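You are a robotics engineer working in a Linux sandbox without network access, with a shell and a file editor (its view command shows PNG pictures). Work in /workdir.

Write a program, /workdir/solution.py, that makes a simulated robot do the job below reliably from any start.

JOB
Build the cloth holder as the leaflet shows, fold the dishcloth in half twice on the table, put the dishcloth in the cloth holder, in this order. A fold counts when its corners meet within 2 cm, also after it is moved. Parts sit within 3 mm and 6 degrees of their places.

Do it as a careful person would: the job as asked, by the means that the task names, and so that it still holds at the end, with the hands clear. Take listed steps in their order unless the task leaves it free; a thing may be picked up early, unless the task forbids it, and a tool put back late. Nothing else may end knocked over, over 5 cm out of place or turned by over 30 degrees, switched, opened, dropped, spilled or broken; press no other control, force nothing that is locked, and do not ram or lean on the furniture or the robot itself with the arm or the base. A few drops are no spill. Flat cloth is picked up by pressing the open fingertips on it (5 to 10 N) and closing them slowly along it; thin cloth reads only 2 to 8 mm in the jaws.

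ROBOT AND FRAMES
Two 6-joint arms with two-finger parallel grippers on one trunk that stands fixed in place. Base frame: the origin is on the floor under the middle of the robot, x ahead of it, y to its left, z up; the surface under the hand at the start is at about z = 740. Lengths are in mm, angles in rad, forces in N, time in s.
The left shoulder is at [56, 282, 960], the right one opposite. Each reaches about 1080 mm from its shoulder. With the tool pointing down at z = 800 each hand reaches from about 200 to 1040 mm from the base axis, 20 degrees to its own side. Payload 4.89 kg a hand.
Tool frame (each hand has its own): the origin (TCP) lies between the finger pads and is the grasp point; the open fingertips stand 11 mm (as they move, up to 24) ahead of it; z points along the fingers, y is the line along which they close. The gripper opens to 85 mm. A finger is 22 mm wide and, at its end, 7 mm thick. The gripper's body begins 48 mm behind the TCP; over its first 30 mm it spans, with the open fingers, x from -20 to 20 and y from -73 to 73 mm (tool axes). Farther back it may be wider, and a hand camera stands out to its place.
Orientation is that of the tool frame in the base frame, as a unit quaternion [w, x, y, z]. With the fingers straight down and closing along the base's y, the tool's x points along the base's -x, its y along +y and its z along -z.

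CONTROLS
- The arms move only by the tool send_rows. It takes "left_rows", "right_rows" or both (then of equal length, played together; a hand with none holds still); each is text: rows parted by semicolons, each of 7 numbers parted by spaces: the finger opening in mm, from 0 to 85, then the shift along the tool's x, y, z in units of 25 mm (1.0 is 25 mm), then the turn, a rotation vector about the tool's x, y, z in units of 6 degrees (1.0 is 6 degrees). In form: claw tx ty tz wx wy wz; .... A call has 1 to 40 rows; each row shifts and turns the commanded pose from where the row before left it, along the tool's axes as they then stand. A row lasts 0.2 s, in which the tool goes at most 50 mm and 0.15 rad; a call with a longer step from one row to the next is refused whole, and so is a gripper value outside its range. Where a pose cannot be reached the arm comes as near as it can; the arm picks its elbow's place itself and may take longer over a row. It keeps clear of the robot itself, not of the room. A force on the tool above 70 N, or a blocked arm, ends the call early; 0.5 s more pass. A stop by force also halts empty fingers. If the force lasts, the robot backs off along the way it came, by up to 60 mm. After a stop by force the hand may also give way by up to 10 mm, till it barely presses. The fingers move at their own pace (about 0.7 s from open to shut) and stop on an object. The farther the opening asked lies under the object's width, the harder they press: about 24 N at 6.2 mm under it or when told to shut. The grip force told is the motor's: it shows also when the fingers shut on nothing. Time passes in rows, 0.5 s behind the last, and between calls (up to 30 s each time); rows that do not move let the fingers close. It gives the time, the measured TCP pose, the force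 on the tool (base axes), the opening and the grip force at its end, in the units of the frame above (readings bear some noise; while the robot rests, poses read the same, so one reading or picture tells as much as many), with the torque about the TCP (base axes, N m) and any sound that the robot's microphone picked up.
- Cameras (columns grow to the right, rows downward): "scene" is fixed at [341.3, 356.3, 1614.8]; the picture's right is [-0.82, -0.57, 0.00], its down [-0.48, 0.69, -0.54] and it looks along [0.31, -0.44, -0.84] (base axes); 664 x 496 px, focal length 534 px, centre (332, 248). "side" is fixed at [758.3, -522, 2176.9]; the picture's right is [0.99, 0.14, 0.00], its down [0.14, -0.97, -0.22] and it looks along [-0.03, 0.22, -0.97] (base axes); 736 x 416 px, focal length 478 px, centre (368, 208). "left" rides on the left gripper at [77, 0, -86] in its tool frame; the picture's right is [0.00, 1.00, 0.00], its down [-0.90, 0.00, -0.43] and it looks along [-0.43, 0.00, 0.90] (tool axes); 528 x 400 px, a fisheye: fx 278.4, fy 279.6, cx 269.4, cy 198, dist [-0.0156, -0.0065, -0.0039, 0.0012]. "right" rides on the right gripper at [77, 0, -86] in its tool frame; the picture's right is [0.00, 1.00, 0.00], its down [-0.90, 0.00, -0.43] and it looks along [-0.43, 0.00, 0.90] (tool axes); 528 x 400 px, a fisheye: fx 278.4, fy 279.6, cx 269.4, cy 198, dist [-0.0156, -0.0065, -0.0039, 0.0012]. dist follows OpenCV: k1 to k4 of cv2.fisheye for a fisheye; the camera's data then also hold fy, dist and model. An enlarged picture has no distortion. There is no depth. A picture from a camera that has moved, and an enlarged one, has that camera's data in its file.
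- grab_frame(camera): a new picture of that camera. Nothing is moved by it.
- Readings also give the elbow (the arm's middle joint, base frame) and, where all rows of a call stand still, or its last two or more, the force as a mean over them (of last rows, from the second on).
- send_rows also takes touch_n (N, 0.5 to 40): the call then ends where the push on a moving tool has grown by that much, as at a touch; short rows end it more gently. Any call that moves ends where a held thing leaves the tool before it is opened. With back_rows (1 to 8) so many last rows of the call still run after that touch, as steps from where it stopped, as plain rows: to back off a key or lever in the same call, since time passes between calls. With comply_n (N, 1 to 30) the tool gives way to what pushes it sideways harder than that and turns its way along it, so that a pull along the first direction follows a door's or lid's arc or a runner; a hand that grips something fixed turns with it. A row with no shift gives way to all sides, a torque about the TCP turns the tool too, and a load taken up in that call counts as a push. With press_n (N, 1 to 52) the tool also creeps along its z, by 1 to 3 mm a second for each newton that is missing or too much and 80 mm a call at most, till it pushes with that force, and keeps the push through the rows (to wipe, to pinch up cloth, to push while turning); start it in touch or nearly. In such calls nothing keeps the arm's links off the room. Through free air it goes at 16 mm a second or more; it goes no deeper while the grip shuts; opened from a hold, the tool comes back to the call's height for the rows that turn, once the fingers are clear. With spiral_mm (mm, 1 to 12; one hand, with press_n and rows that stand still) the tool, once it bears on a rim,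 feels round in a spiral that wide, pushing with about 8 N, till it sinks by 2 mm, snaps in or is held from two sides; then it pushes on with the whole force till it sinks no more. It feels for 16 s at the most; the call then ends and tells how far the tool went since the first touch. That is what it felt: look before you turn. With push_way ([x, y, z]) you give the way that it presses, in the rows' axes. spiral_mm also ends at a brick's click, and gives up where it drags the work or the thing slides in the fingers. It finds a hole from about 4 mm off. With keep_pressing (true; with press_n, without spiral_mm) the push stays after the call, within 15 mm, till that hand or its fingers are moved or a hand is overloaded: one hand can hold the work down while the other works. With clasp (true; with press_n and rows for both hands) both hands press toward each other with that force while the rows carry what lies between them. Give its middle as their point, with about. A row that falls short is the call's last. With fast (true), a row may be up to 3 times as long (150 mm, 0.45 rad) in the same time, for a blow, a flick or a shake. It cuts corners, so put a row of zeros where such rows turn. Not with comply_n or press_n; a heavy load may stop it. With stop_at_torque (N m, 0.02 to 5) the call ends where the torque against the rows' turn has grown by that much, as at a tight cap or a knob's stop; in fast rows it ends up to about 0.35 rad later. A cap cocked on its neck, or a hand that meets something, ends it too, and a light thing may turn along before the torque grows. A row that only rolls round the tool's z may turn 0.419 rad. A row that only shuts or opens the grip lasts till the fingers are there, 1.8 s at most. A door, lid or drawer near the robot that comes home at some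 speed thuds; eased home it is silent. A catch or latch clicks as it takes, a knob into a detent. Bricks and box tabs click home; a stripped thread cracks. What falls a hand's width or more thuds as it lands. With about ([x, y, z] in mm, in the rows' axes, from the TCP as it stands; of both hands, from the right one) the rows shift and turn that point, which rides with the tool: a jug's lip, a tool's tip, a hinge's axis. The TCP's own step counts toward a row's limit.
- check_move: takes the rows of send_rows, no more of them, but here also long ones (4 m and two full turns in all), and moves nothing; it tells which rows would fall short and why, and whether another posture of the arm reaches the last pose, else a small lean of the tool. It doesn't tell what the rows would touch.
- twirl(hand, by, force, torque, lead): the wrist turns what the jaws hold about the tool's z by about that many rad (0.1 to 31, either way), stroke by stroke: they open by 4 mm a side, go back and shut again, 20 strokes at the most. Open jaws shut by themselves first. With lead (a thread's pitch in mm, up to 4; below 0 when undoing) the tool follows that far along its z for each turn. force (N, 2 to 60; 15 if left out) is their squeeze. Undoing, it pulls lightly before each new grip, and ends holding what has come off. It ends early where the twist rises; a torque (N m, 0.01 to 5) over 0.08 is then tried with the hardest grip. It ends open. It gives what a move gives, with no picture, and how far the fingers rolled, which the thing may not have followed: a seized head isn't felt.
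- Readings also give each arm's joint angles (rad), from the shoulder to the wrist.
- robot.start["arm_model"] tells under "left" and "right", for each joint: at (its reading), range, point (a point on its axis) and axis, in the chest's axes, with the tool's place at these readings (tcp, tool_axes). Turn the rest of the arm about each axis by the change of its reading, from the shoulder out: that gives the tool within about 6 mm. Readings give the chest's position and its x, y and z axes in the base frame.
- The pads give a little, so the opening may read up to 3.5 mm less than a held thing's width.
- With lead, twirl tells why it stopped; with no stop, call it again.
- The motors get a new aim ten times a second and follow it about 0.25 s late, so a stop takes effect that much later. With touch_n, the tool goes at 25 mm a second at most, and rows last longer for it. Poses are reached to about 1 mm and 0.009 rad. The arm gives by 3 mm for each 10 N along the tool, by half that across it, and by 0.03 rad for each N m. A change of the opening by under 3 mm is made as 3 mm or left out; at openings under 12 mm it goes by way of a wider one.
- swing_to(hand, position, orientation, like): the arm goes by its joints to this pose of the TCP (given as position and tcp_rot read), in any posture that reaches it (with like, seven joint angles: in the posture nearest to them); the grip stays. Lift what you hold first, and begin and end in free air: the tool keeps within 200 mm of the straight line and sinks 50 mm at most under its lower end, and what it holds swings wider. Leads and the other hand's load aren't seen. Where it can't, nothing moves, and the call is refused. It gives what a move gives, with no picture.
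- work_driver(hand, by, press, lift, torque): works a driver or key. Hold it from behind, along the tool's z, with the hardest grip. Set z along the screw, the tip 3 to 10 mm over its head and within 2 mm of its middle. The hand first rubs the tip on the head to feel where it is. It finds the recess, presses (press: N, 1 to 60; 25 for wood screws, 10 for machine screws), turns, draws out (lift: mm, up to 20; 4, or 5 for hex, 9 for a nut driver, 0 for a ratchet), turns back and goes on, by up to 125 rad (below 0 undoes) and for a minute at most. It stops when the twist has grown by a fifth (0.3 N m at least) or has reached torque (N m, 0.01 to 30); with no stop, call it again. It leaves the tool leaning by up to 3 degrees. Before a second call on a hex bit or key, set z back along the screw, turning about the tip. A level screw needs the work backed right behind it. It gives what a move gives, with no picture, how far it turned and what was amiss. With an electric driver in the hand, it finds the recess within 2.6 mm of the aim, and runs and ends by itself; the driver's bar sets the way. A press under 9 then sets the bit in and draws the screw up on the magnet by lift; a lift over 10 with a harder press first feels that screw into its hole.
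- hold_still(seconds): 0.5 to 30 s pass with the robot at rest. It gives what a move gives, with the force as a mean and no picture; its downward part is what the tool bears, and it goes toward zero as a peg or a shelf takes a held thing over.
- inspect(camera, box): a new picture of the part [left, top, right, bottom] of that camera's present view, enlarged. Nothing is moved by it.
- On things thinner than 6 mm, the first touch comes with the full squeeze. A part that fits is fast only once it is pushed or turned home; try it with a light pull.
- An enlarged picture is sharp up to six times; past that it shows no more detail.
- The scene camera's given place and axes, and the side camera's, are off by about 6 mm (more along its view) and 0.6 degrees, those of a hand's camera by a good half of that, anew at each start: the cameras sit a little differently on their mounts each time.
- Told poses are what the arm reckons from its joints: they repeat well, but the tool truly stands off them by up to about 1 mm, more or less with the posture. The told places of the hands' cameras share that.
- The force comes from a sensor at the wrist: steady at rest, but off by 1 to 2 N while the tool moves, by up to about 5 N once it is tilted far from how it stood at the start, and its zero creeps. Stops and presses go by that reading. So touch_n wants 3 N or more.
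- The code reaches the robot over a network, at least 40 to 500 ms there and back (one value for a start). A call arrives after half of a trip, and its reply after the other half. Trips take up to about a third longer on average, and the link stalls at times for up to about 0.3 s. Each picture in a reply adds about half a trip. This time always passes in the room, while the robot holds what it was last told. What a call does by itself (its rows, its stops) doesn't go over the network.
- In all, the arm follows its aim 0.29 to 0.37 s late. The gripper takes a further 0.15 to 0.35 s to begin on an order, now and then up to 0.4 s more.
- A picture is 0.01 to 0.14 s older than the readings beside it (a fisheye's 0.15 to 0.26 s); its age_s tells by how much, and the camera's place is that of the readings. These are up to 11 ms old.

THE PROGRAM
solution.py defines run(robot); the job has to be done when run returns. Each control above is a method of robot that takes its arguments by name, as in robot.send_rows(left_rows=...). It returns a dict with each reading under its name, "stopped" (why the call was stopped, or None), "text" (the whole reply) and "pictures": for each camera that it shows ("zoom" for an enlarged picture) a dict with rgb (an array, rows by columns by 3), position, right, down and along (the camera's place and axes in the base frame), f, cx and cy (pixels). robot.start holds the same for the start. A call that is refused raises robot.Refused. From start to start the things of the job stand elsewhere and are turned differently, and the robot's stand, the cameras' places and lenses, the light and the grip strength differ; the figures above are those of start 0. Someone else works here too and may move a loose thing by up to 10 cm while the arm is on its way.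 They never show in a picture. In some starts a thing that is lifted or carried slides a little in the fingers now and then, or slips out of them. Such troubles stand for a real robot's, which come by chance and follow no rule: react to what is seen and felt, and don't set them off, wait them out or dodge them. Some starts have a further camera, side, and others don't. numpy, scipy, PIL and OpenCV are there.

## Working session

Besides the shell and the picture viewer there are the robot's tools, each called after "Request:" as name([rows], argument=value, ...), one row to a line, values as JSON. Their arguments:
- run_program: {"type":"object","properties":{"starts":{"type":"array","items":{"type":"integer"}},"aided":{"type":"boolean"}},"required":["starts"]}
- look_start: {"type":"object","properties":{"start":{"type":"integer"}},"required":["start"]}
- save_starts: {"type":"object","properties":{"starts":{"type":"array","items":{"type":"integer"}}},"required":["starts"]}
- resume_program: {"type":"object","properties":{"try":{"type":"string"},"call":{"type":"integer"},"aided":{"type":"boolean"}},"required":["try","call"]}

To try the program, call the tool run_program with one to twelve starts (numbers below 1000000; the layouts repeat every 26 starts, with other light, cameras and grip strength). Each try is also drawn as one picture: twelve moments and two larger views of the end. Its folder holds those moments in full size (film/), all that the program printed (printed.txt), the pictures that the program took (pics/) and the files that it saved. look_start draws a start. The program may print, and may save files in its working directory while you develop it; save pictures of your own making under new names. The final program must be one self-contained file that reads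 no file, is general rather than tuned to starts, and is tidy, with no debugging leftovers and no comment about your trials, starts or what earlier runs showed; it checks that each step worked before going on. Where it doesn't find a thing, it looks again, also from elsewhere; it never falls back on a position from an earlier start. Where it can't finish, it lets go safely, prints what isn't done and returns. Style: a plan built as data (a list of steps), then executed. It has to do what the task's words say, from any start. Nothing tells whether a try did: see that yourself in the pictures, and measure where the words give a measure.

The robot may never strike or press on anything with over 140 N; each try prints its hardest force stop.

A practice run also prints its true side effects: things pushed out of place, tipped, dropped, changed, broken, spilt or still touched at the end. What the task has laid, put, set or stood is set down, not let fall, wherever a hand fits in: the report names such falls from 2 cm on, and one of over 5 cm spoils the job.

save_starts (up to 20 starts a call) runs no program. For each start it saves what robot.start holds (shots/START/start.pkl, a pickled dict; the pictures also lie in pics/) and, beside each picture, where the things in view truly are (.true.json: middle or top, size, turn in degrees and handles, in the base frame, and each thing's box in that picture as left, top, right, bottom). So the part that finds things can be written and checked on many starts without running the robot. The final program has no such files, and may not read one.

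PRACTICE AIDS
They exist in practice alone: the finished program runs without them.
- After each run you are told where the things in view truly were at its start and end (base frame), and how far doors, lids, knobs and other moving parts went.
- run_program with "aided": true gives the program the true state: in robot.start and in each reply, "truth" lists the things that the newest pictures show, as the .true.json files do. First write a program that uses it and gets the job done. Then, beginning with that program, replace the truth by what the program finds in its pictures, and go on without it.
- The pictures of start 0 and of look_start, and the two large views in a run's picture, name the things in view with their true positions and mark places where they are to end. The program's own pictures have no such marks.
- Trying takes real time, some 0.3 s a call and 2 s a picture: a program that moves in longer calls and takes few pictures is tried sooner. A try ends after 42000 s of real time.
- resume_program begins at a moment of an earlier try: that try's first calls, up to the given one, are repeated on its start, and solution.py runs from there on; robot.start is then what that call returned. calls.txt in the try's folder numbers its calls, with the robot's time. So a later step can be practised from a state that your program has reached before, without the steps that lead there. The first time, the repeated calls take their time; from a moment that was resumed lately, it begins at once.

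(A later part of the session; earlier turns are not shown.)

Request:
run_program(starts=[1120,1121,1122,1126,1127,1128,1131,1133,1134,1135,1137,1140])

```text
start 1120: the program ran to its end; ended at 904 s after 401 calls; force stops 0; side effects: none; picture: runs/073_start1120/film.png
truly, at the start (base frame, mm): cloth holder middle [641.0, 167.0, 754.0], turned -88.0 degrees; corner post middle [505.0, -355.0, 784.0], turned -90.0 degrees; corner post middle [565.0, -355.0, 784.0], turned -90.0 degrees; corner post middle [625.0, -355.0, 784.0], turned -90.0 degrees; corner post middle [685.0, -355.0, 784.0], turned -90.0 degrees; holder rail middle [576.0, -589.0, 747.0], turned 81.0 degrees; holder rail middle [595.0, -470.0, 757.0], turned -90.0 degrees; holder rail middle [595.0, -415.0, 757.0], turned -90.0 degrees; dishcloth middle [606.0, -131.0, 743.0], its own corners [[451.0, 27.0, 743.0], [448.0, -275.0, 745.0], [752.0, -283.0, 743.0], [754.0, 19.0, 743.0]], 100% lying open; table top [795.0, -140.0, 740.0], turned 90.0 degrees; cloth holder top [641.0, 167.0, 754.0], turned -88.0 degrees; rail board middle [595.0, -440.0, 750.0], turned -90.0 degrees
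truly, at the end (base frame, mm): cloth holder middle [631.0, 185.0, 754.0], turned -90.0 degrees; corner post middle [736.0, 288.0, 788.0], turned -90.0 degrees; corner post middle [529.0, 289.0, 788.0], turned -89.0 degrees; corner post middle [734.0, 80.0, 788.0], turned -89.0 degrees; corner post middle [527.0, 82.0, 788.0], turned -95.0 degrees; holder rail middle [735.0, 184.0, 815.0], turned 0.0 degrees; holder rail middle [630.0, 81.0, 801.0], turned -90.0 degrees; holder rail middle [632.0, 289.0, 801.0], turned -90.0 degrees; dishcloth middle [629.0, 178.0, 770.0], its own corners [[549.0, 122.0, 757.0], [555.0, 123.0, 775.0], [543.0, 121.0, 768.0], [543.0, 122.0, 762.0]], 27% lying open; table top [795.0, -140.0, 740.0], turned 90.0 degrees; cloth holder top [631.0, 185.0, 754.0], turned -90.0 degrees; red t-shirt middle [695.0, 566.0, 742.0], its own corners (two of the hem, then the upper outer ends) [[528.0, 335.0, 742.0], [861.0, 335.0, 742.0], [947.0, 681.0, 743.0], [443.0, 681.0, 743.0]], the middle of its top edge [695.0, 769.0, 742.0], 100% lying open; rail board middle [595.0, -440.0, 750.0], turned -90.0 degrees
put on the right rail: the rail does not go onto its posts

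start 1121: the program ran to its end; ended at 766 s after 288 calls; force stops 0; side effects: none; picture: runs/073_start1121/film.png
truly, at the start (base frame, mm): cloth holder middle [562.0, 319.0, 754.0], turned -105.0 degrees; corner post middle [482.0, -218.0, 784.0], turned -88.0 degrees; corner post middle [542.0, -216.0, 784.0], turned -88.0 degrees; corner post middle [602.0, -213.0, 784.0], turned -88.0 degrees; corner post middle [661.0, -211.0, 784.0], turned -88.0 degrees; holder rail middle [578.0, -384.0, 757.0], turned -88.0 degrees; holder rail middle [576.0, -329.0, 757.0], turned -88.0 degrees; holder rail middle [570.0, -259.0, 757.0], turned 86.0 degrees; dishcloth middle [606.0, 19.0, 743.0], its own corners [[451.0, 177.0, 743.0], [448.0, -125.0, 745.0], [752.0, -133.0, 743.0], [754.0, 169.0, 743.0]], 100% lying open; table top [795.0, 10.0, 740.0], turned 90.0 degrees; cloth holder top [562.0, 319.0, 754.0], turned -105.0 degrees; rail board middle [575.0, -299.0, 750.0], turned -88.0 degrees; cloth holder leaflet middle [923.0, 28.0, 873.0], turned -87.0 degrees
truly, at the end (base frame, mm): cloth holder middle [622.0, 341.0, 754.0], turned -92.0 degrees; corner post middle [522.0, 449.0, 788.0], turned -88.0 degrees; corner post middle [730.0, 441.0, 788.0], turned -88.0 degrees; corner post middle [722.0, 233.0, 788.0], turned -88.0 degrees; corner post middle [514.0, 241.0, 788.0], turned -87.0 degrees; holder rail middle [726.0, 338.0, 815.0], turned 178.0 degrees; holder rail middle [619.0, 237.0, 801.0], turned -92.0 degrees; holder rail middle [626.0, 445.0, 801.0], turned 88.0 degrees; dishcloth middle [625.0, 332.0, 770.0], its own corners [[549.0, 277.0, 757.0], [549.0, 277.0, 775.0], [538.0, 273.0, 766.0], [542.0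, 274.0, 762.0]], 27% lying open; table top [795.0, 10.0, 740.0], turned 90.0 degrees; cloth holder top [622.0, 341.0, 754.0], turned -92.0 degrees; red t-shirt middle [695.0, 716.0, 742.0], its own corners (two of the hem, then the upper outer ends) [[529.0, 485.0, 742.0], [861.0, 485.0, 742.0], [947.0, 831.0, 743.0], [443.0, 831.0, 743.0]], the middle of its top edge [695.0, 919.0, 742.0], 100% lying open

start 1122: the program ran to its end; ended at 696 s after 307 calls; force stops 0; side effects: none; picture: runs/073_start1122/film.png
truly, at the start (base frame, mm): cloth holder middle [653.0, 244.0, 754.0], turned -92.0 degrees; corner post middle [505.0, -255.0, 784.0], turned -90.0 degrees; corner post middle [565.0, -255.0, 784.0], turned -90.0 degrees; corner post middle [625.0, -255.0, 784.0], turned -90.0 degrees; corner post middle [685.0, -255.0, 784.0], turned -90.0 degrees; holder rail middle [598.0, -509.0, 747.0], turned 73.0 degrees; holder rail middle [595.0, -370.0, 757.0], turned -90.0 degrees; holder rail middle [538.0, -298.0, 757.0], turned 91.0 degrees; dishcloth middle [606.0, -31.0, 743.0], its own corners [[451.0, 127.0, 743.0], [448.0, -175.0, 745.0], [752.0, -183.0, 743.0], [754.0, 119.0, 745.0]], 100% lying open; table top [795.0, -40.0, 740.0], turned 90.0 degrees; cloth holder top [653.0, 244.0, 754.0], turned -92.0 degrees; rail board middle [595.0, -340.0, 750.0], turned -90.0 degrees
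truly, at the end (base frame, mm): cloth holder middle [636.0, 294.0, 754.0], turned -88.0 degrees; corner post middle [529.0, 394.0, 788.0], turned -91.0 degrees; corner post middle [737.0, 401.0, 788.0], turned -89.0 degrees; corner post middle [743.0, 193.0, 788.0], turned -91.0 degrees; corner post middle [535.0, 186.0, 788.0], turned -91.0 degrees; holder rail middle [740.0, 297.0, 815.0], turned 2.0 degrees; holder rail middle [640.0, 189.0, 801.0], turned -88.0 degrees; holder rail middle [633.0, 397.0, 801.0], turned 92.0 degrees; dishcloth middle [633.0, 284.0, 772.0], its own corners [[561.0, 226.0, 757.0], [561.0, 227.0, 775.0], [550.0, 225.0, 767.0], [551.0, 225.0, 762.0]], 25% lying open; table top [795.0, -40.0, 740.0], turned 90.0 degrees; cloth holder top [636.0, 294.0, 754.0], turned -88.0 degrees; red t-shirt middle [695.0, 666.0, 742.0], its own corners (two of the hem, then the upper outer ends) [[528.0, 435.0, 742.0], [861.0, 435.0, 742.0], [947.0, 781.0, 743.0], [443.0, 781.0, 743.0]], the middle of its top edge [695.0, 869.0, 742.0], 100% lying open; rail board middle [595.0, -340.0, 750.0], turned -90.0 degrees

start 1126: the program ran to its end; ended at 778 s after 343 calls; force stops 0; side effects: none; picture: runs/073_start1126/film.png
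truly, at the start (base frame, mm): cloth holder middle [639.0, 201.0, 754.0], turned -94.0 degrees; corner post middle [544.0, -308.0, 784.0], turned -91.0 degrees; corner post middle [604.0, -309.0, 784.0], turned -91.0 degrees; corner post middle [664.0, -310.0, 784.0], turned -91.0 degrees; corner post middle [724.0, -310.0, 784.0], turned -91.0 degrees; holder rail middle [559.0, -545.0, 754.0], turned 41.0 degrees; holder rail middle [632.0, -424.0, 757.0], turned -91.0 degrees; holder rail middle [633.0, -369.0, 757.0], turned -91.0 degrees; dishcloth middle [656.0, -81.0, 743.0], its own corners [[501.0, 77.0, 743.0], [498.0, -225.0, 745.0], [802.0, -233.0, 743.0], [804.0, 69.0, 743.0]], 100% lying open; table top [845.0, -90.0, 740.0], turned 90.0 degrees; cloth holder top [639.0, 201.0, 754.0], turned -94.0 degrees; rail board middle [632.0, -394.0, 750.0], turned -91.0 degrees; red t-shirt middle [745.0, 616.0, 742.0], its own corners (two of the hem, then the upper outer ends) [[578.0, 385.0, 742.0], [911.0, 385.0, 742.0], [997.0, 731.0, 743.0], [493.0, 731.0, 743.0]], the middle of its top edge [745.0, 819.0, 742.0], 100% lying open
truly, at the end (base frame, mm): cloth holder middle [676.0, 238.0, 754.0], turned -91.0 degrees; corner post middle [781.0, 340.0, 788.0], turned -104.0 degrees; corner post middle [573.0, 343.0, 788.0], turned -91.0 degrees; corner post middle [777.0, 132.0, 788.0], turned -93.0 degrees; corner post middle [570.0, 136.0, 788.0], turned -90.0 degrees; holder rail middle [779.0, 235.0, 815.0], turned -1.0 degrees; holder rail middle [674.0, 134.0, 801.0], turned -91.0 degrees; holder rail middle [677.0, 342.0, 801.0], turned -91.0 degrees; dishcloth middle [671.0, 230.0, 769.0], its own corners [[589.0, 178.0, 757.0], [595.0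, 177.0, 774.0], [583.0, 175.0, 768.0], [583.0, 176.0, 762.0]], 27% lying open; table top [845.0, -90.0, 740.0], turned 90.0 degrees; cloth holder top [676.0, 238.0, 754.0], turned -91.0 degrees; red t-shirt middle [745.0, 616.0, 742.0], its own corners (two of the hem, then the upper outer ends) [[578.0, 385.0, 742.0], [911.0, 385.0, 742.0], [997.0, 731.0, 743.0], [493.0, 731.0, 743.0]], the middle of its top edge [745.0, 819.0, 742.0], 100% lying open; rail board middle [632.0, -394.0, 750.0], turned -91.0 degrees
put on the right rail: the rail was moved
put on the back rail: a move was stopped in row 7 (left hand): the held thing left the tool; the commanded pose is now the measured one

start 1127: the program ran to its end; ended at 857 s after 402 calls; force stops 0; side effects: none; picture: runs/073_start1127/film.png
truly, at the start (base frame, mm): cloth holder middle [759.0, 161.0, 754.0], turned -79.0 degrees; corner post middle [655.0, -355.0, 784.0], turned -90.0 degrees; corner post middle [715.0, -355.0, 784.0], turned -90.0 degrees; corner post middle [775.0, -355.0, 784.0], turned -90.0 degrees; corner post middle [835.0, -355.0, 784.0], turned -90.0 degrees; holder rail middle [742.0, -558.0, 757.0], turned -113.0 degrees; holder rail middle [745.0, -470.0, 757.0], turned -90.0 degrees; holder rail middle [668.0, -405.0, 757.0], turned 89.0 degrees; dishcloth middle [756.0, -131.0, 743.0], its own corners [[601.0, 27.0, 743.0], [598.0, -275.0, 745.0], [902.0, -283.0, 743.0], [904.0, 19.0, 743.0]], 100% lying open; table top [945.0, -140.0, 740.0], turned 90.0 degrees; cloth holder top [759.0, 161.0, 754.0], turned -79.0 degrees; rail board middle [745.0, -440.0, 750.0], turned -90.0 degrees
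truly, at the end (base frame, mm): cloth holder middle [733.0, 179.0, 754.0], turned -88.0 degrees; corner post middle [832.0, 287.0, 788.0], turned -91.0 degrees; corner post middle [625.0, 279.0, 788.0], turned -90.0 degrees; corner post middle [840.0, 79.0, 788.0], turned -145.0 degrees; corner post middle [633.0, 71.0, 788.0], turned -90.0 degrees; holder rail middle [837.0, 183.0, 815.0], turned -178.0 degrees; holder rail middle [737.0, 75.0, 801.0], turned -88.0 degrees; holder rail middle [728.0, 283.0, 801.0], turned 92.0 degrees; dishcloth middle [734.0, 171.0, 771.0], its own corners [[660.0, 111.0, 757.0], [661.0, 110.0, 774.0], [648.0, 111.0, 766.0], [656.0, 109.0, 762.0]], 25% lying open; table top [945.0, -140.0, 740.0], turned 90.0 degrees; cloth holder top [733.0, 179.0, 754.0], turned -88.0 degrees
set the back right post: a move was stopped in row 17 (right hand): the held thing left the tool; the commanded pose is now the measured one
put on the right rail: a move was stopped in row 6 (left hand): the held thing left the tool; the commanded pose is now the measured one

start 1128: the program ran to its end; ended at 906 s after 330 calls; force stops 0; side effects: none; picture: runs/073_start1128/film.png
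truly, at the start (base frame, mm): cloth holder middle [764.0, 144.0, 754.0], turned -65.0 degrees; corner post middle [655.0, -305.0, 784.0], turned -90.0 degrees; corner post middle [715.0, -305.0, 784.0], turned -90.0 degrees; corner post middle [775.0, -305.0, 784.0], turned -90.0 degrees; corner post middle [835.0, -305.0, 784.0], turned -90.0 degrees; holder rail middle [739.0, -534.0, 753.0], turned -113.0 degrees; holder rail middle [745.0, -420.0, 757.0], turned -90.0 degrees; holder rail middle [745.0, -365.0, 757.0], turned -90.0 degrees; dishcloth middle [756.0, -80.0, 747.0], its own corners [[611.0, 78.0, 743.0], [598.0, -221.0, 745.0], [901.0, -231.0, 743.0], [902.0, 69.0, 753.0]], 100% lying open; table top [945.0, -90.0, 740.0], turned 90.0 degrees; cloth holder top [764.0, 144.0, 754.0], turned -65.0 degrees; rail board middle [745.0, -390.0, 750.0], turned -90.0 degrees; red t-shirt middle [845.0, 616.0, 742.0], its own corners (two of the hem, then the upper outer ends) [[678.0, 385.0, 742.0], [1011.0, 385.0, 742.0], [1097.0, 731.0, 743.0], [593.0, 731.0, 743.0]], the middle of its top edge [845.0, 819.0, 742.0], 100% lying open
truly, at the end (base frame, mm): cloth holder middle [750.0, 239.0, 754.0], turned -88.0 degrees; corner post middle [851.0, 346.0, 788.0], turned -91.0 degrees; corner post middle [643.0, 339.0, 788.0], turned -90.0 degrees; corner post middle [858.0, 138.0, 788.0], turned -90.0 degrees; corner post middle [650.0, 131.0, 788.0], turned -89.0 degrees; holder rail middle [854.0, 242.0, 815.0], turned -178.0 degrees; holder rail middle [754.0, 135.0, 801.0], turned -88.0 degrees; holder rail middle [747.0, 342.0, 801.0], turned -88.0 degrees; dishcloth middle [752.0, 231.0, 771.0], its own corners [[680.0, 172.0, 757.0], [680.0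, 171.0, 776.0], [669.0, 166.0, 766.0], [674.0, 169.0, 761.0]], 26% lying open; table top [945.0, -90.0, 740.0], turned 90.0 degrees; cloth holder top [750.0, 239.0, 754.0], turned -88.0 degrees

start 1131: the program ran to its end; ended at 738 s after 343 calls; force stops 0; side effects: none; picture: runs/073_start1131/film.png
truly, at the start (base frame, mm): cloth holder middle [835.0, 134.0, 754.0], turned -100.0 degrees; corner post middle [705.0, -305.0, 784.0], turned -90.0 degrees; corner post middle [765.0, -305.0, 784.0], turned -90.0 degrees; corner post middle [825.0, -305.0, 784.0], turned -90.0 degrees; corner post middle [885.0, -305.0, 784.0], turned -90.0 degrees; holder rail middle [783.0, -560.0, 747.0], turned 80.0 degrees; holder rail middle [728.0, -423.0, 757.0], turned -100.0 degrees; holder rail middle [795.0, -365.0, 757.0], turned -90.0 degrees; dishcloth middle [806.0, -80.0, 748.0], its own corners [[669.0, 80.0, 743.0], [649.0, -222.0, 745.0], [953.0, -230.0, 743.0], [953.0, 61.0, 756.0]], 100% lying open; table top [995.0, -90.0, 740.0], turned 90.0 degrees; cloth holder top [835.0, 134.0, 754.0], turned -100.0 degrees; rail board middle [795.0, -390.0, 750.0], turned -90.0 degrees
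truly, at the end (base frame, mm): cloth holder middle [756.0, 229.0, 754.0], turned -89.0 degrees; corner post middle [859.0, 334.0, 788.0], turned -89.0 degrees; corner post middle [651.0, 332.0, 788.0], turned -90.0 degrees; corner post middle [861.0, 126.0, 788.0], turned -104.0 degrees; corner post middle [653.0, 124.0, 788.0], turned -90.0 degrees; holder rail middle [860.0, 230.0, 815.0], turned 1.0 degrees; holder rail middle [757.0, 125.0, 801.0], turned -90.0 degrees; holder rail middle [755.0, 333.0, 801.0], turned -90.0 degrees; dishcloth middle [757.0, 220.0, 770.0], its own corners [[692.0, 146.0, 757.0], [684.0, 164.0, 774.0], [682.0, 152.0, 768.0], [677.0, 152.0, 762.0]], 26% lying open; table top [995.0, -90.0, 740.0], turned 90.0 degrees; cloth holder top [756.0, 229.0, 754.0], turned -89.0 degrees

start 1133: the program ran to its end; ended at 730 s after 342 calls; force stops 0; side effects: none; picture: runs/073_start1133/film.png
truly, at the start (base frame, mm): cloth holder middle [780.0, 251.0, 754.0], turned -94.0 degrees; corner post middle [655.0, -305.0, 784.0], turned -90.0 degrees; corner post middle [715.0, -305.0, 784.0], turned -90.0 degrees; corner post middle [775.0, -305.0, 784.0], turned -90.0 degrees; corner post middle [835.0, -305.0, 784.0], turned -90.0 degrees; holder rail middle [688.0, -530.0, 747.0], turned -99.0 degrees; holder rail middle [745.0, -420.0, 757.0], turned -90.0 degrees; holder rail middle [779.0, -357.0, 757.0], turned -97.0 degrees; dishcloth middle [756.0, -81.0, 743.0], its own corners [[601.0, 77.0, 743.0], [598.0, -225.0, 745.0], [902.0, -233.0, 743.0], [904.0, 69.0, 743.0]], 100% lying open; table top [945.0, -90.0, 740.0], turned 90.0 degrees; cloth holder top [780.0, 251.0, 754.0], turned -94.0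 degrees; rail board middle [745.0, -390.0, 750.0], turned -90.0 degrees
truly, at the end (base frame, mm): cloth holder middle [749.0, 242.0, 754.0], turned -89.0 degrees; corner post middle [852.0, 348.0, 788.0], turned -91.0 degrees; corner post middle [644.0, 345.0, 788.0], turned -90.0 degrees; corner post middle [855.0, 140.0, 788.0], turned -89.0 degrees; corner post middle [647.0, 137.0, 788.0], turned -90.0 degrees; holder rail middle [853.0, 244.0, 815.0], turned -179.0 degrees; holder rail middle [751.0, 138.0, 801.0], turned -89.0 degrees; holder rail middle [748.0, 347.0, 801.0], turned -89.0 degrees; dishcloth middle [751.0, 234.0, 771.0], its own corners [[680.0, 176.0, 757.0], [678.0, 177.0, 777.0], [668.0, 173.0, 767.0], [672.0, 173.0, 762.0]], 27% lying open; table top [945.0, -90.0, 740.0], turned 90.0 degrees; cloth holder top [749.0, 242.0, 754.0], turned -89.0 degrees

start 1134: the program ran to its end; ended at 545 s after 263 calls; force stops 0; side effects: none; picture: runs/073_start1134/film.png
truly, at the start (base frame, mm): cloth holder middle [649.0, 183.0, 754.0], turned -103.0 degrees; corner post middle [555.0, -355.0, 784.0], turned -90.0 degrees; corner post middle [615.0, -355.0, 784.0], turned -90.0 degrees; corner post middle [675.0, -355.0, 784.0], turned -90.0 degrees; corner post middle [735.0, -355.0, 784.0], turned -90.0 degrees; holder rail middle [604.0, -611.0, 754.0], turned -11.0 degrees; holder rail middle [591.0, -457.0, 757.0], turned 90.0 degrees; holder rail middle [645.0, -415.0, 757.0], turned -90.0 degrees; dishcloth middle [656.0, -131.0, 743.0], its own corners [[501.0, 28.0, 743.0], [498.0, -274.0, 745.0], [802.0, -283.0, 743.0], [804.0, 19.0, 743.0]], 100% lying open; table top [845.0, -140.0,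 740.0], turned 90.0 degrees; cloth holder top [649.0, 183.0, 754.0], turned -103.0 degrees; rail board middle [645.0, -440.0, 750.0], turned -90.0 degrees; red t-shirt middle [745.0, 567.0, 742.0], its own corners (two of the hem, then the upper outer ends) [[578.0, 335.0, 742.0], [911.0, 335.0, 742.0], [997.0, 681.0, 743.0], [492.0, 681.0, 743.0]], the middle of its top edge [745.0, 769.0, 742.0], 100% lying open
truly, at the end (base frame, mm): cloth holder middle [681.0, 191.0, 754.0], turned -93.0 degrees; corner post middle [790.0, 290.0, 788.0], turned -90.0 degrees; corner post middle [582.0, 299.0, 788.0], turned -92.0 degrees; corner post middle [780.0, 82.0, 788.0], turned -90.0 degrees; corner post middle [572.0, 91.0, 788.0], turned -90.0 degrees; holder rail middle [786.0, 185.0, 815.0], turned -3.0 degrees; holder rail middle [676.0, 86.0, 801.0], turned 87.0 degrees; holder rail middle [686.0, 294.0, 801.0], turned -93.0 degrees; dishcloth middle [543.0, -130.0, 746.0], its own corners [[459.0, 18.0, 743.0], [475.0, -284.0, 745.0], [475.0, -270.0, 755.0], [472.0, 19.0, 752.0]], 53% lying open; table top [845.0, -140.0, 740.0], turned 90.0 degrees; cloth holder top [681.0, 191.0, 754.0], turned -93.0 degrees; red t-shirt middle [745.0, 567.0, 742.0], its own corners (two of the hem, then the upper outer ends) [[578.0, 335.0, 742.0], [911.0, 335.0, 742.0], [997.0, 681.0, 743.0], [492.0, 681.0, 743.0]], the middle of its top edge [745.0, 769.0, 742.0], 100% lying open
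set the front right post: no post stands in the socket
fold the dishcloth in half: the corners of the dishcloth do not meet
fold the dishcloth in half: the corners of the dishcloth do not meet
fold the dishcloth in half: the corners of the dishcloth do not meet
fold the dishcloth in half: the corners of the dishcloth do not meet
fold the dishcloth in half: the corners of the dishcloth do not meet
fold the dishcloth in half: the corners of the dishcloth do not meet
fold the dishcloth in half: the corners of the dishcloth do not meet
fold the dishcloth in half: the corners of the dishcloth do not meet
fold the dishcloth in half: the corners of the dishcloth do not meet
fold the dishcloth in half: the corners of the dishcloth do not meet
Not done: fold the dishcloth in half; turn its end to the front; fold it in half again; turn its corners to the front right; lay it into the holder; take the hands clear

start 1135: the program ran to its end; ended at 751 s after 338 calls; force stops 0; side effects: none; picture: runs/073_start1135/film.png
truly, at the start (base frame, mm): cloth holder middle [869.0, 203.0, 754.0], turned -94.0 degrees; corner post middle [712.0, -346.0, 784.0], turned -95.0 degrees; corner post middle [772.0, -352.0, 784.0], turned -95.0 degrees; corner post middle [832.0, -357.0, 784.0], turned -95.0 degrees; corner post middle [891.0, -362.0, 784.0], turned -95.0 degrees; holder rail middle [737.0, -608.0, 753.0], turned -140.0 degrees; holder rail middle [792.0, -469.0, 757.0], turned -95.0 degrees; holder rail middle [796.0, -414.0, 757.0], turned -95.0 degrees; dishcloth middle [806.0, -131.0, 743.0], its own corners [[651.0, 27.0, 743.0], [648.0, -275.0, 745.0], [952.0, -283.0, 743.0], [954.0, 19.0, 743.0]], 100% lying open; table top [995.0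, -140.0, 740.0], turned 90.0 degrees; cloth holder top [869.0, 203.0, 754.0], turned -94.0 degrees
truly, at the end (base frame, mm): cloth holder middle [751.0, 192.0, 754.0], turned -89.0 degrees; corner post middle [854.0, 296.0, 788.0], turned -96.0 degrees; corner post middle [646.0, 294.0, 788.0], turned -95.0 degrees; corner post middle [856.0, 89.0, 788.0], turned -96.0 degrees; corner post middle [648.0, 87.0, 788.0], turned -95.0 degrees; holder rail middle [854.0, 192.0, 815.0], turned -179.0 degrees; holder rail middle [752.0, 88.0, 801.0], turned -89.0 degrees; holder rail middle [750.0, 295.0, 801.0], turned -90.0 degrees; dishcloth middle [751.0, 185.0, 770.0], its own corners [[673.0, 127.0, 757.0], [681.0, 126.0, 775.0], [669.0, 122.0, 767.0], [665.0, 128.0, 764.0]], 26% lying open; table top [995.0, -140.0, 740.0], turned 90.0 degrees; cloth holder top [751.0, 192.0, 754.0], turned -89.0 degrees

start 1137: the program ran to its end; ended at 925 s after 415 calls; force stops 0; side effects: none; picture: runs/073_start1137/film.png
truly, at the start (base frame, mm): cloth holder middle [827.0, 192.0, 754.0], turned -56.0 degrees; corner post middle [687.0, -307.0, 784.0], turned -95.0 degrees; corner post middle [747.0, -313.0, 784.0], turned -95.0 degrees; corner post middle [807.0, -318.0, 784.0], turned -95.0 degrees; corner post middle [867.0, -323.0, 784.0], turned -95.0 degrees; holder rail middle [729.0, -557.0, 753.0], turned -123.0 degrees; holder rail middle [767.0, -430.0, 757.0], turned -95.0 degrees; holder rail middle [647.0, -262.0, 756.0], turned 2.0 degrees; dishcloth middle [805.0, -80.0, 745.0], its own corners [[657.0, 80.0, 743.0], [655.0, -219.0, 759.0], [952.0, -231.0, 743.0], [947.0, 72.0, 743.0]], 100% lying open; table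 top [995.0, -90.0, 740.0], turned 90.0 degrees; cloth holder top [827.0, 192.0, 754.0], turned -56.0 degrees; rail board middle [770.0, -400.0, 750.0], turned -95.0 degrees; red t-shirt middle [895.0, 616.0, 742.0], its own corners (two of the hem, then the upper outer ends) [[728.0, 385.0, 742.0], [1061.0, 385.0, 742.0], [1147.0, 731.0, 743.0], [643.0, 731.0, 743.0]], the middle of its top edge [895.0, 819.0, 742.0], 100% lying open
truly, at the end (base frame, mm): cloth holder middle [759.0, 240.0, 754.0], turned -88.0 degrees; corner post middle [860.0, 347.0, 788.0], turned -97.0 degrees; corner post middle [652.0, 341.0, 788.0], turned -93.0 degrees; corner post middle [867.0, 140.0, 788.0], turned -96.0 degrees; corner post middle [659.0, 133.0, 788.0], turned -95.0 degrees; holder rail middle [863.0, 244.0, 815.0], turned -178.0 degrees; holder rail middle [762.0, 136.0, 801.0], turned -88.0 degrees; holder rail middle [756.0, 344.0, 801.0], turned 92.0 degrees; dishcloth middle [756.0, 234.0, 770.0], its own corners [[676.0, 175.0, 757.0], [686.0, 173.0, 774.0], [671.0, 176.0, 768.0], [670.0, 174.0, 762.0]], 26% lying open; table top [995.0, -90.0, 740.0], turned 90.0 degrees; cloth holder top [759.0, 240.0, 754.0], turned -88.0 degrees
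set the front left post: a move was stopped in row 8 (left hand): the held thing left the tool; the commanded pose is now the measured one
put on the back rail: a move was stopped in row 7 (right hand): the held thing left the tool; the commanded pose is now the measured one

start 1140: the program ran to its end; ended at 862 s after 381 calls; force stops 0; side effects: none; picture: runs/073_start1140/film.png
truly, at the start (base frame, mm): cloth holder middle [775.0, 301.0, 754.0], turned -87.0 degrees; corner post middle [705.0, -255.0, 784.0], turned -90.0 degrees; corner post middle [765.0, -255.0, 784.0], turned -90.0 degrees; corner post middle [825.0, -255.0, 784.0], turned -90.0 degrees; corner post middle [885.0, -255.0, 784.0], turned -90.0 degrees; holder rail middle [743.0, -509.0, 754.0], turned 173.0 degrees; holder rail middle [795.0, -370.0, 757.0], turned -90.0 degrees; holder rail middle [795.0, -315.0, 757.0], turned -90.0 degrees; dishcloth middle [806.0, -31.0, 743.0], its own corners [[651.0, 127.0, 743.0], [648.0, -175.0, 745.0], [952.0, -183.0, 743.0], [954.0, 119.0, 743.0]], 100% lying open; table top [995.0, -40.0, 740.0], turned 90.0 degrees; cloth holder top [775.0, 301.0, 754.0], turned -87.0 degrees; rail board middle [795.0, -340.0, 750.0], turned -90.0 degrees
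truly, at the end (base frame, mm): cloth holder middle [771.0, 289.0, 754.0], turned -90.0 degrees; corner post middle [876.0, 392.0, 788.0], turned -89.0 degrees; corner post middle [668.0, 394.0, 788.0], turned -89.0 degrees; corner post middle [874.0, 185.0, 788.0], turned -92.0 degrees; corner post middle [666.0, 186.0, 788.0], turned -95.0 degrees; holder rail middle [876.0, 288.0, 815.0], turned 180.0 degrees; holder rail middle [771.0, 185.0, 801.0], turned -90.0 degrees; holder rail middle [772.0, 393.0, 801.0], turned -90.0 degrees; dishcloth middle [771.0, 281.0, 770.0], its own corners [[699.0, 217.0, 757.0], [700.0, 222.0, 774.0], [689.0, 219.0, 767.0], [692.0, 216.0, 762.0]], 26% lying open; table top [995.0, -40.0, 740.0], turned 90.0 degrees; cloth holder top [771.0, 289.0, 754.0], turned -90.0 degrees
```

```bash
cd /workdir && ls runs/073_start1134/ && ls runs/073_start1134/pics | tail -40 && cat runs/073_start1134/printed.txt | tail -40
```

```text
calls.txt
film
film.png
pics
printed.txt
solution.py
232_zoom.json
232_zoom.png
234_zoom.json
234_zoom.png
236_zoom.json
236_zoom.png
248_zoom.json
248_zoom.png
250_zoom.json
250_zoom.png
252_zoom.json
252_zoom.png
256_zoom.json
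256_zoom.png
262_zoom.json
262_zoom.png
265_zoom.json
265_zoom.png
276_zoom.json
276_zoom.png
287_zoom.json
287_zoom.png
289_zoom.json
289_zoom.png
291_zoom.json
291_zoom.png
293_zoom.json
293_zoom.png
296_zoom.json
296_zoom.png
298_zoom.json
298_zoom.png
300_zoom.json
300_zoom.png
302_zoom.json
302_zoom.png
304_zoom.json
304_zoom.png
306_zoom.json
306_zoom.png
set the front right post: no post stands in the socket
fold the dishcloth in half: the corners of the dishcloth do not meet
fold the dishcloth in half: the corners of the dishcloth do not meet
fold the dishcloth in half: the corners of the dishcloth do not meet
fold the dishcloth in half: the corners of the dishcloth do not meet
fold the dishcloth in half: the corners of the dishcloth do not meet
fold the dishcloth in half: the corners of the dishcloth do not meet
fold the dishcloth in half: the corners of the dishcloth do not meet
fold the dishcloth in half: the corners of the dishcloth do not meet
fold the dishcloth in half: the corners of the dishcloth do not meet
fold the dishcloth in half: the corners of the dishcloth do not meet
Not done: fold the dishcloth in half; turn its end to the front; fold it in half again; turn its corners to the front right; lay it into the holder; take the hands clear
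```

```bash
cd /workdir && cat dev/src/e_cloth.py
```

```text
# ---------------------------------------------------------------- the dishcloth

FOLDED_SIDES = {1: (299, 154, 308, 156), 2: (142, 155, 149, 149)}       # of the top layer, by the number of folds
SIDE_PLAY = {1: (14, 12, 14, 12), 2: (20, 20, 20, 13)}      # beyond this, corners miss each other by over 2 cm
LAYING_WAY = ((60, 190), (60, 135), (40, 103), (-10, 65), (-47, 28), (-50, 15))     # fingertips: depth, height


def holds_cloth(arms, hand):
    return arms.claw[hand] == 0 and arms.width(hand) > 2.6


def touch_cloth(bench, spots, yaw, opening):
    """Sets the open fingertips of each hand on its spot of the cloth; a hand leans where it could not reach."""
    arms, ways = bench.arms, {}
    arms.park(*[hand for hand in HANDS if hand not in spots])
    for hand, spot in spots.items():
        leans = sorted(np.arange(-0.5, 0.51, 0.05), key=abs)
        poses = [by_tips(spot + 25 * UP, pointing_down(yaw, lean, yaw), opening) for lean in leans]
        ways[hand] = arms.way_over(hand, *max(poses, key=lambda pose: min(arms.slack(hand, *pose), -18)))
    arms.follow(ways, claw=opening)
    if not all(arms.lower(hand, at_height(arms.position(hand), TABLE + 10)) for hand in spots):
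        raise Trouble('the fingers did not come down on the dishcloth')


def stroke(bench, spots, shifts, yaw, swing, opening):
    """Presses the fingertips lightly on the cloth and draws it along; the hands turn by the swing as they go."""
    arms = bench.arms
    touch_cloth(bench, spots, yaw, opening)
    arms.grip(spots, [opening] * 3, press_n=4)
    ways = {hand: [(arms.position(hand) + at_height(shift, 0), turn(swing * UP) @ arms.pose(hand)[1])]
            for hand, shift in zip(spots, shifts)}
    arms.play(arms.tracks(ways, 8), press_n=4)
    for hand in spots:
        arms.rise(hand)


def cloth_lane(bench):
    """The y of the cloth's place beside the holder."""
    return bench.base.position[1] - BASE_HALF - FOLDING_ROOM - CLOTH_SIDE / (2, 2, 3)[bench.folds]


def spread_cloth(bench):
    """Draws the open cloth smooth and up to the table's edge; each hand takes the corner that lags on its side."""
    outward = np.array([(x, y, 0) for x, y in Sheet.ORDER])
    for _ in range(5):
        locate_cloth(bench)
        cloth, lane = bench.cloth, cloth_lane(bench)
        goal = (bench.edge + 4 + CLOTH_SIDE / 2, np.clip(cloth.middle[1], lane - 10, lane), cloth.middle[2])
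        pulls = goal + outward * CLOTH_SIDE / 2 - cloth.corners
        if np.abs(pulls).max() < 14 and cloth.sides.min() > CLOTH_SIDE - 9:
            return
        taken = [max(side, key=lambda corner: pulls[corner] @ outward[corner]) for side in ((0, 3), (1, 2))]
        spots = dict(zip(HANDS, cloth.corners[taken] - 24 * outward[taken]))
        stroke(bench, spots, pulls[taken] + 2 * outward[taken], np.pi / 2 + cloth.yaw, -cloth.yaw, 20)
    raise Trouble('the dishcloth does not come to lie smooth')


def slide_cloth(bench, least, most, aside=(-10, 30)):
    """Draws the folded cloth square beside the holder, until it stands so far over the table's edge."""
    for _ in range(7):
        locate_cloth(bench)
        cloth = bench.cloth
        near = cloth.corners[:2].mean(axis=0)
        goal = np.array([bench.edge - least - 4, np.clip(near[1], *np.add(aside, cloth_lane(bench))), near[2]])
        if least < bench.edge - near[0] < most and abs(goal[1] - near[1]) < 12 and abs(cloth.yaw) < 0.07:
            return
        inset, yaw = (150, np.pi / 2) if bench.folds == 1 else (70, 0)
        spot = near + inset * heading(cloth.yaw)
        stroke(bench, {'right': spot}, [goal + (inset, 0, 0) - spot], yaw + cloth.yaw, -cloth.yaw, 70)
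        cloth.middle += goal - near
    raise Trouble('the dishcloth does not come to its place')


def turn_cloth(bench, open_side):
    """Turns the folded cloth on the table by quarter turns until its open side faces a bearing."""
    for _ in range(4):
        cloth = bench.cloth
        quarters = wrap(np.round((open_side - cloth.open_side + cloth.yaw) / (np.pi / 2)), 4)
        if quarters == 0:
            return
        yaw, end_yaw = (cloth.yaw, np.pi / 2) if quarters > 0 else (cloth.yaw + np.pi / 2, 0)
        end = np.array([bench.edge + CLOTH_SIDE / 2 / bench.folds, cloth_lane(bench), cloth.middle[2]])
        stroke(bench, {'right': cloth.middle}, [end - cloth.middle], yaw, end_yaw - yaw, 80)
        cloth.middle = end
        locate_cloth(bench)
    raise Trouble('the dishcloth does not turn')


def pinch(bench, spots, yaw, opening=46):
    """Presses open fingertips on the cloth and closes them along it."""
    touch_cloth(bench, spots, yaw, opening)
    bench.arms.grip(spots, [opening] * 2 + list(np.linspace(opening, 0, 8)) + [0] * 2, press_n=7)
    if not all(holds_cloth(bench.arms, hand) for hand in spots):
        raise Trouble('the dishcloth was not pinched')


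def take_at_edge(bench, hand, y):
    """Scoops up the cloth where it stands over the table's edge and grips its faces; returns the hand's yaw."""
    arms, yaw = bench.arms, -np.pi / 2 if hand == 'left' else np.pi / 2
    grasp, axes = by_tips(np.array([bench.edge + 10, y, TABLE + 13]), pointing_down(yaw, np.pi / 4))
    arms.travel(hand, grasp + (-21, 0, -15), axes, claw=80, step=25)
    arms.move(hand, grasp + (8, 0, -15), step=10)
    arms.grip([hand], [66])
    arms.move(hand, grasp, step=5)
    arms.grip([hand], [35, 0])
    if not holds_cloth(arms, hand):
        raise Trouble('the dishcloth was not gripped')
    return yaw


def swing_over(bench, ends, end_axes):
    """Swings held cloth over in an arc until the fingertips stand at their ends."""
    arms, arcs = bench.arms, {}
    for hand, end in ends.items():
        position, axes = arms.pose(hand)
        start = position + tip_ahead(0) * axes[:, 2]
        twist = Rotation.from_matrix(axes.T @ end_axes).as_rotvec()
        arcs[hand] = [by_tips(start + (end - start) * (1 - np.cos(a)) / 2 + 85 * np.sin(a) * UP,
                              axes @ turn(twist * a / np.pi)) for a in np.linspace(0, np.pi, 11)[1:]]
    if not arms.play(arms.tracks(arcs, 15)) or not all(holds_cloth(arms, hand) for hand in ends):
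        reached = np.argmin([np.linalg.norm(arms.position(hand) - position) for position, _ in arcs[hand]])
        arms.follow({hand: way[reached::-1] for hand, way in arcs.items()}, step=15)
        raise Trouble('the dishcloth slipped from the fingers')
    bench.folds += 1
    bench.cloth.middle += at_height(end - start, 0) / 4


def check_fold(bench):
    """Corners that miss each other make a side of the top layer longer or shorter."""
    locate_cloth(bench)
    if (np.abs(bench.cloth.sides - FOLDED_SIDES[bench.folds]) > SIDE_PLAY[bench.folds]).any():
        raise Trouble('the corners of the dishcloth do not meet')


def first_fold(bench):
    """Folds the far half of the cloth onto the near half, a corner in each hand, and sweeps the corners flat."""
    if bench.folds == 0:
        spread_cloth(bench)
        near_left, near_right, far_right, far_left = bench.cloth.corners
        yaw = bench.cloth.yaw
        frame = turn(yaw * UP)
        pinch(bench, {'left': far_left + frame @ (-16, -24, 0), 'right': far_right + frame @ (-17, 24, 0)},
              yaw + np.pi / 2)
        ends = {'left': near_left + frame @ (50, -21, 17), 'right': near_right + frame @ (72, 42, 17)}
        swing_over(bench, ends, pointing_down(yaw + np.pi / 2, 0.6, yaw))
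        bench.arms.grip(HANDS, [15, 30, 30])
        sweeping = pointing_down(yaw + np.pi / 2, 0.35, yaw)
        bench.arms.follow({hand: [by_tips(end + frame @ shift, sweeping) for shift in ((-55, 0, 12), (-58, 0, 60))]
                           for hand, end in ends.items()}, step=10)
    check_fold(bench)


def second_fold(bench):
    """Folds the near end of the halved cloth onto its far end; one finger stays on it as the jaws open."""
    if bench.folds == 1:
        lane = cloth_lane(bench)
        in_reach = any(bench.reaches(hand, (bench.edge + CLOTH_SIDE - 25, lane)) for hand in HANDS)
        slide_cloth(bench, 8, 17, (-10, 10) if in_reach else [np.copysign(65, lane)] * 2)
        near_left, near_right, far_right, far_left = bench.cloth.corners
        twist = 2 * bearing(far_left - near_left)
        end = far_left + turn(twist * UP) @ (-38, -73, 9)
        hand = bench.taker(end)
        axes = pointing_down(take_at_edge(bench, hand, near_left[1] - 76) + twist)
        swing_over(bench, {hand: end}, axes)
        bench.arms.grip([hand], [15])
        bench.arms.play({hand: [(*by_tips(end + (wider / 2, 0, 0), axes, 15 + wider), 20 + wider)
                                for wider in range(0, 50, 5)]})
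    check_fold(bench)


def carry_cloth(bench):
    """Takes the folded cloth beside its corners and lays it into the holder."""
    arms = bench.arms
    slide_cloth(bench, 16, 27)
    locate_base(bench)
    take_at_edge(bench, 'left', bench.cloth.corners[1, 1] + 38)
    grasp, axes = arms.pose('left')
    way = [by_tips(bench.base.at(depth, -27, height), bench.base.axes @ axes) for depth, height in LAYING_WAY]
    arms.follow({'left': [(grasp + (20, 0, 70), axes), (grasp + (90, 0, 215), axes), way[0]]}, step=25)
    arms.follow({'left': way[1:]}, step=15)
    position, axes = arms.pose('left')
    upper = axes[:, 1] * np.sign(axes[2, 1])
    arms.play({'left': [(position + upper * (opening - 10) / 2, axes, opening) for opening in (20, 30, 40, 50, 50)]})
    arms.move('left', arms.position('left') + bench.base.axes @ (-50, 0, 32), step=6)


def stow_cloth(bench):
    """Brings the folded cloth into the holder, and nudges it if it lies against a side."""
    for _ in range(4):
        cloth = find_cloth([locate_base(bench)], bench.base.at(0, 0, 23), 170)
        if cloth is None or base_gap(bench, cloth.middle) > 0:
            carry_cloth(bench)
        elif base_gap(bench, cloth.corners).max() > -15:
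            stroke(bench, {'left': cloth.middle}, [bench.base.position - cloth.middle], cloth.yaw,
                   bench.base.yaw - cloth.yaw, 50)
        else:
            return
    raise Trouble('the dishcloth does not lie in the holder')
```

```bash
cd /workdir && cat dev/src/z_plan.py && cat dev/mk.sh && cat dev/nobuild.py
```

```text
# ---------------------------------------------------------------- the plan

def stand_clear(bench):
    bench.arms.park(*HANDS)


PLAN = [
    ('find the things', survey),
    ('slide the base clear of the dishcloth', make_room),
    ('calibrate the left camera', calibrate, 'left'),
    ('calibrate the right camera', calibrate, 'right'),
    ('set the back left post', fit_post, (1, 1)),
    ('set the front left post', fit_post, (-1, 1)),
    ('set the back right post', fit_post, (1, -1)),
    ('set the front right post', fit_post, (-1, -1)),
    ('put on the left rail', fit_rail, (0, 1)),
    ('put on the right rail', fit_rail, (0, -1)),
    ('put on the back rail', fit_rail, (1, 0)),
    ('fold the dishcloth in half', first_fold),
    ('turn its end to the front', turn_cloth, np.pi / 2),
    ('fold it in half again', second_fold),
    ('turn its corners to the front right', turn_cloth, -3 * np.pi / 4),
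    ('lay it into the holder', stow_cloth),
    ('take the hands clear', stand_clear),
]
ATTEMPTS = 10


def let_go(bench):
    """Sets down whatever a hand still holds, opens it and lifts it clear."""
    arms = bench.arms
    bench.posts, bench.rails = [], []
    for hand in HANDS:
        if arms.claw[hand] == 0:
            bench.lost.insert(0, arms.position(hand))
            if arms.width(hand) > 1.5:
                arms.lower(hand, at_height(arms.position(hand), TABLE + 25), step=5)
            arms.grip([hand], [40])
        arms.rise(hand)
    unpin_cloth(bench)


def carry_out(bench, name, action, *arguments):
    for _ in range(ATTEMPTS):
        try:
            action(bench, *arguments)
            return True
        except (Trouble, ValueError, bench.arms.robot.Refused) as trouble:
            print('%s: %s' % (name, trouble))
        try:
            let_go(bench)
        except (Trouble, ValueError, bench.arms.robot.Refused) as trouble:
            print('letting go: %s' % trouble)
    return False


def run(robot):
    bench = Bench(robot)
    for index, step in enumerate(PLAN):
        if not carry_out(bench, *step):
            print('Not done: ' + '; '.join(name for name, *_ in PLAN[index:]))
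            return
#!/bin/sh
cd /workdir
if [ "$1" = final ]; then cat dev/src/*.py > solution.py; else cat dev/src/*.py dev/tap.py dev/hook.py "$@" > solution.py; fi
python3 -m pyflakes solution.py 2>/dev/null; python3 -c "compile(open('solution.py').read(),'s','exec')"; wc -l solution.py

PLAN[:]=[s for s in PLAN if s[1] not in (fit_post,fit_rail)]
```

```bash
cd /workdir && sed -n '/^class Sheet/,/^def find_cloth/p' dev/src/b_vision.py; sed -n '/^def find_cloth/,/^def [a-z_]*(/p' dev/src/b_vision.py; sed -n '/^def locate_cloth/,/^def [a-z_]*(/p' dev/src/c_bench.py; tail -45 runs/073_start1134/calls.txt | cut -c1-160
```

```text
class Sheet:
    """The top layer of the cloth; each side runs from a corner to the next, and dark hems mark the open side."""

    ORDER = ((-1, 1), (-1, -1), (1, -1), (1, 1))      # near left, near right, far right, far left

    def __init__(self, outline, open_side):
        self.outline, self.open_side = outline, open_side
        yaw = wrap(np.radians(cv2.minAreaRect(np.float32(outline[:, :2]))[2]), np.pi / 2)
        self.corners = np.array([self.corner(turn(yaw * UP) * (x, y, 1)) for x, y in self.ORDER])
        self.middle = self.corners.mean(axis=0)
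        self.yaw = bearing(self.corners[0] - self.corners[1]) - np.pi / 2
        self.sides = flat_distance(self.corners.T, np.roll(self.corners, -1, axis=0).T)

    def corner(self, outward):
        """Where the outer sides of the hem meet, at the corner that lies along two outward axes."""
        local = self.outline @ outward
        rough = local[np.argmax(local[:, 0] + local[:, 1])]
        back = rough - local
        lines = []
        for axis in (0, 1):
            run, depth = back[:, 1 - axis], back[:, axis]
            use = (run > 5) & (run < 40) & (abs(depth) < 0.7 * run)
            lines.append(np.polyfit(run[use], depth[use] - HEM, 1) if use.sum() > 8 else (0, -HEM))
        meeting = np.linalg.solve([[1, -lines[0][0]], [-lines[1][0], 1]], [lines[0][1], lines[1][1]])
        return outward @ (rough - (*meeting, 0))


def find_cloth(views, middle, half):
def find_cloth(views, middle, half):
    """The cloth's top layer at the level of a point, if all of it is in view."""
    top = Map(views, middle, half, 1)
    mask = cv2.morphologyEx(np.uint8(top.cloth), cv2.MORPH_OPEN, np.ones((5, 5)))
    outline = max(cv2.findContours(mask, cv2.RETR_EXTERNAL, cv2.CHAIN_APPROX_NONE)[0],
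                  key=cv2.contourArea, default=None)
    if outline is None or cv2.contourArea(outline) < 80 ** 2:
        return None
    columns, rows = outline[:, 0].T
    if not shrunk(top.seen, 2)[rows, columns].all():
        return None
    points = top.points[rows, columns]
    darkest = cv2.erode(cv2.GaussianBlur(top.rgb[..., 0], (0, 0), 1), np.ones((11, 11)))[rows, columns]
    inward = np.cross(UP, np.roll(points, -1, axis=0) - np.roll(points, 1, axis=0))
    return Sheet(points, bearing(darkest @ inward))
def locate_cloth(bench):
    """Looks from above at the cloth's top layer and at the table's edge before it."""
    middle, level, distance = bench.cloth.middle, CLOTH_LEVELS[bench.folds], (440, 440, 300)[bench.folds]
    for extra in (0, 100, 100, 100):
        view = bench.arms.look('right', at_height(middle, level), 0.48 * (distance + extra), distance + extra)
        sheet = find_cloth([view], at_height(middle, level), 280)
        if sheet:
            bench.cloth = sheet
            edge = find_table_edge([view], np.array([bench.edge + 25, sheet.middle[1], TABLE]))
            if edge is not None and abs(edge - bench.edge) < 15:
                bench.edge = edge
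            return
        middle, = bench.search(lambda view, place: [spot for spot in [spot_cloth([view])] if spot is not None],
                               [middle], 560, 'dishcloth')
    raise Trouble('the outline of the dishcloth was not seen')
219 444.3 s send_rows
220 445.9 s send_rows
221 449.8 s send_rows
222 450.0 s inspect
223 454.4 s send_rows
224 458.5 s send_rows
225 458.6 s inspect
226 463.9 s send_rows
227 466.9 s send_rows
228 469.7 s send_rows
229 471.1 s send_rows
230 473.4 s send_rows
231 475.6 s send_rows
232 477.8 s send_rows
233 482.2 s send_rows
234 485.8 s send_rows
235 486.0 s inspect
236 491.8 s send_rows
237 494.5 s send_rows
238 497.4 s send_rows
239 507.2 s send_rows
240 513.5 s send_rows
241 515.5 s send_rows
242 518.5 s send_rows
243 523.1 s send_rows
244 527.0 s send_rows
245 527.1 s inspect
246 528.9 s send_rows
247 529.0 s inspect
248 530.8 s send_rows
249 531.0 s inspect
250 532.7 s send_rows
251 532.9 s inspect
252 534.6 s send_rows
253 534.8 s inspect
254 536.6 s send_rows
255 536.7 s inspect
256 538.5 s send_rows
257 538.6 s inspect
258 540.6 s send_rows
259 540.8 s inspect
260 542.5 s send_rows
261 542.7 s inspect
262 544.5 s send_rows
263 544.6 s inspect
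```

View /workdir/runs/073_start1134/pics/287_zoom.png

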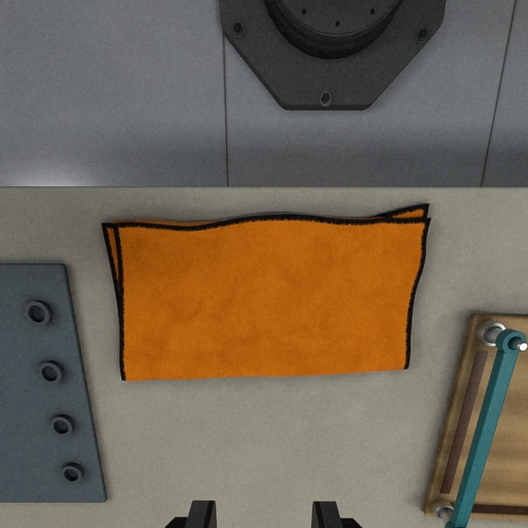

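```bash
cd /workdir && sed -n '/^class View/,/^class Sheet/p' dev/src/b_vision.py | head -230; cat runs/073_start1134/pics/287_zoom.json
```

```text
{"position": [497.4, -131.2, 1191.8], "right": [0.0009, 1.0, -0.0005], "down": [0.9025, -0.0005, 0.4308], "along": [0.4308, -0.0009, -0.9025], "f": 433.4, "cx": 263.5, "cy": 445.9, "age_s": 0.249}
```

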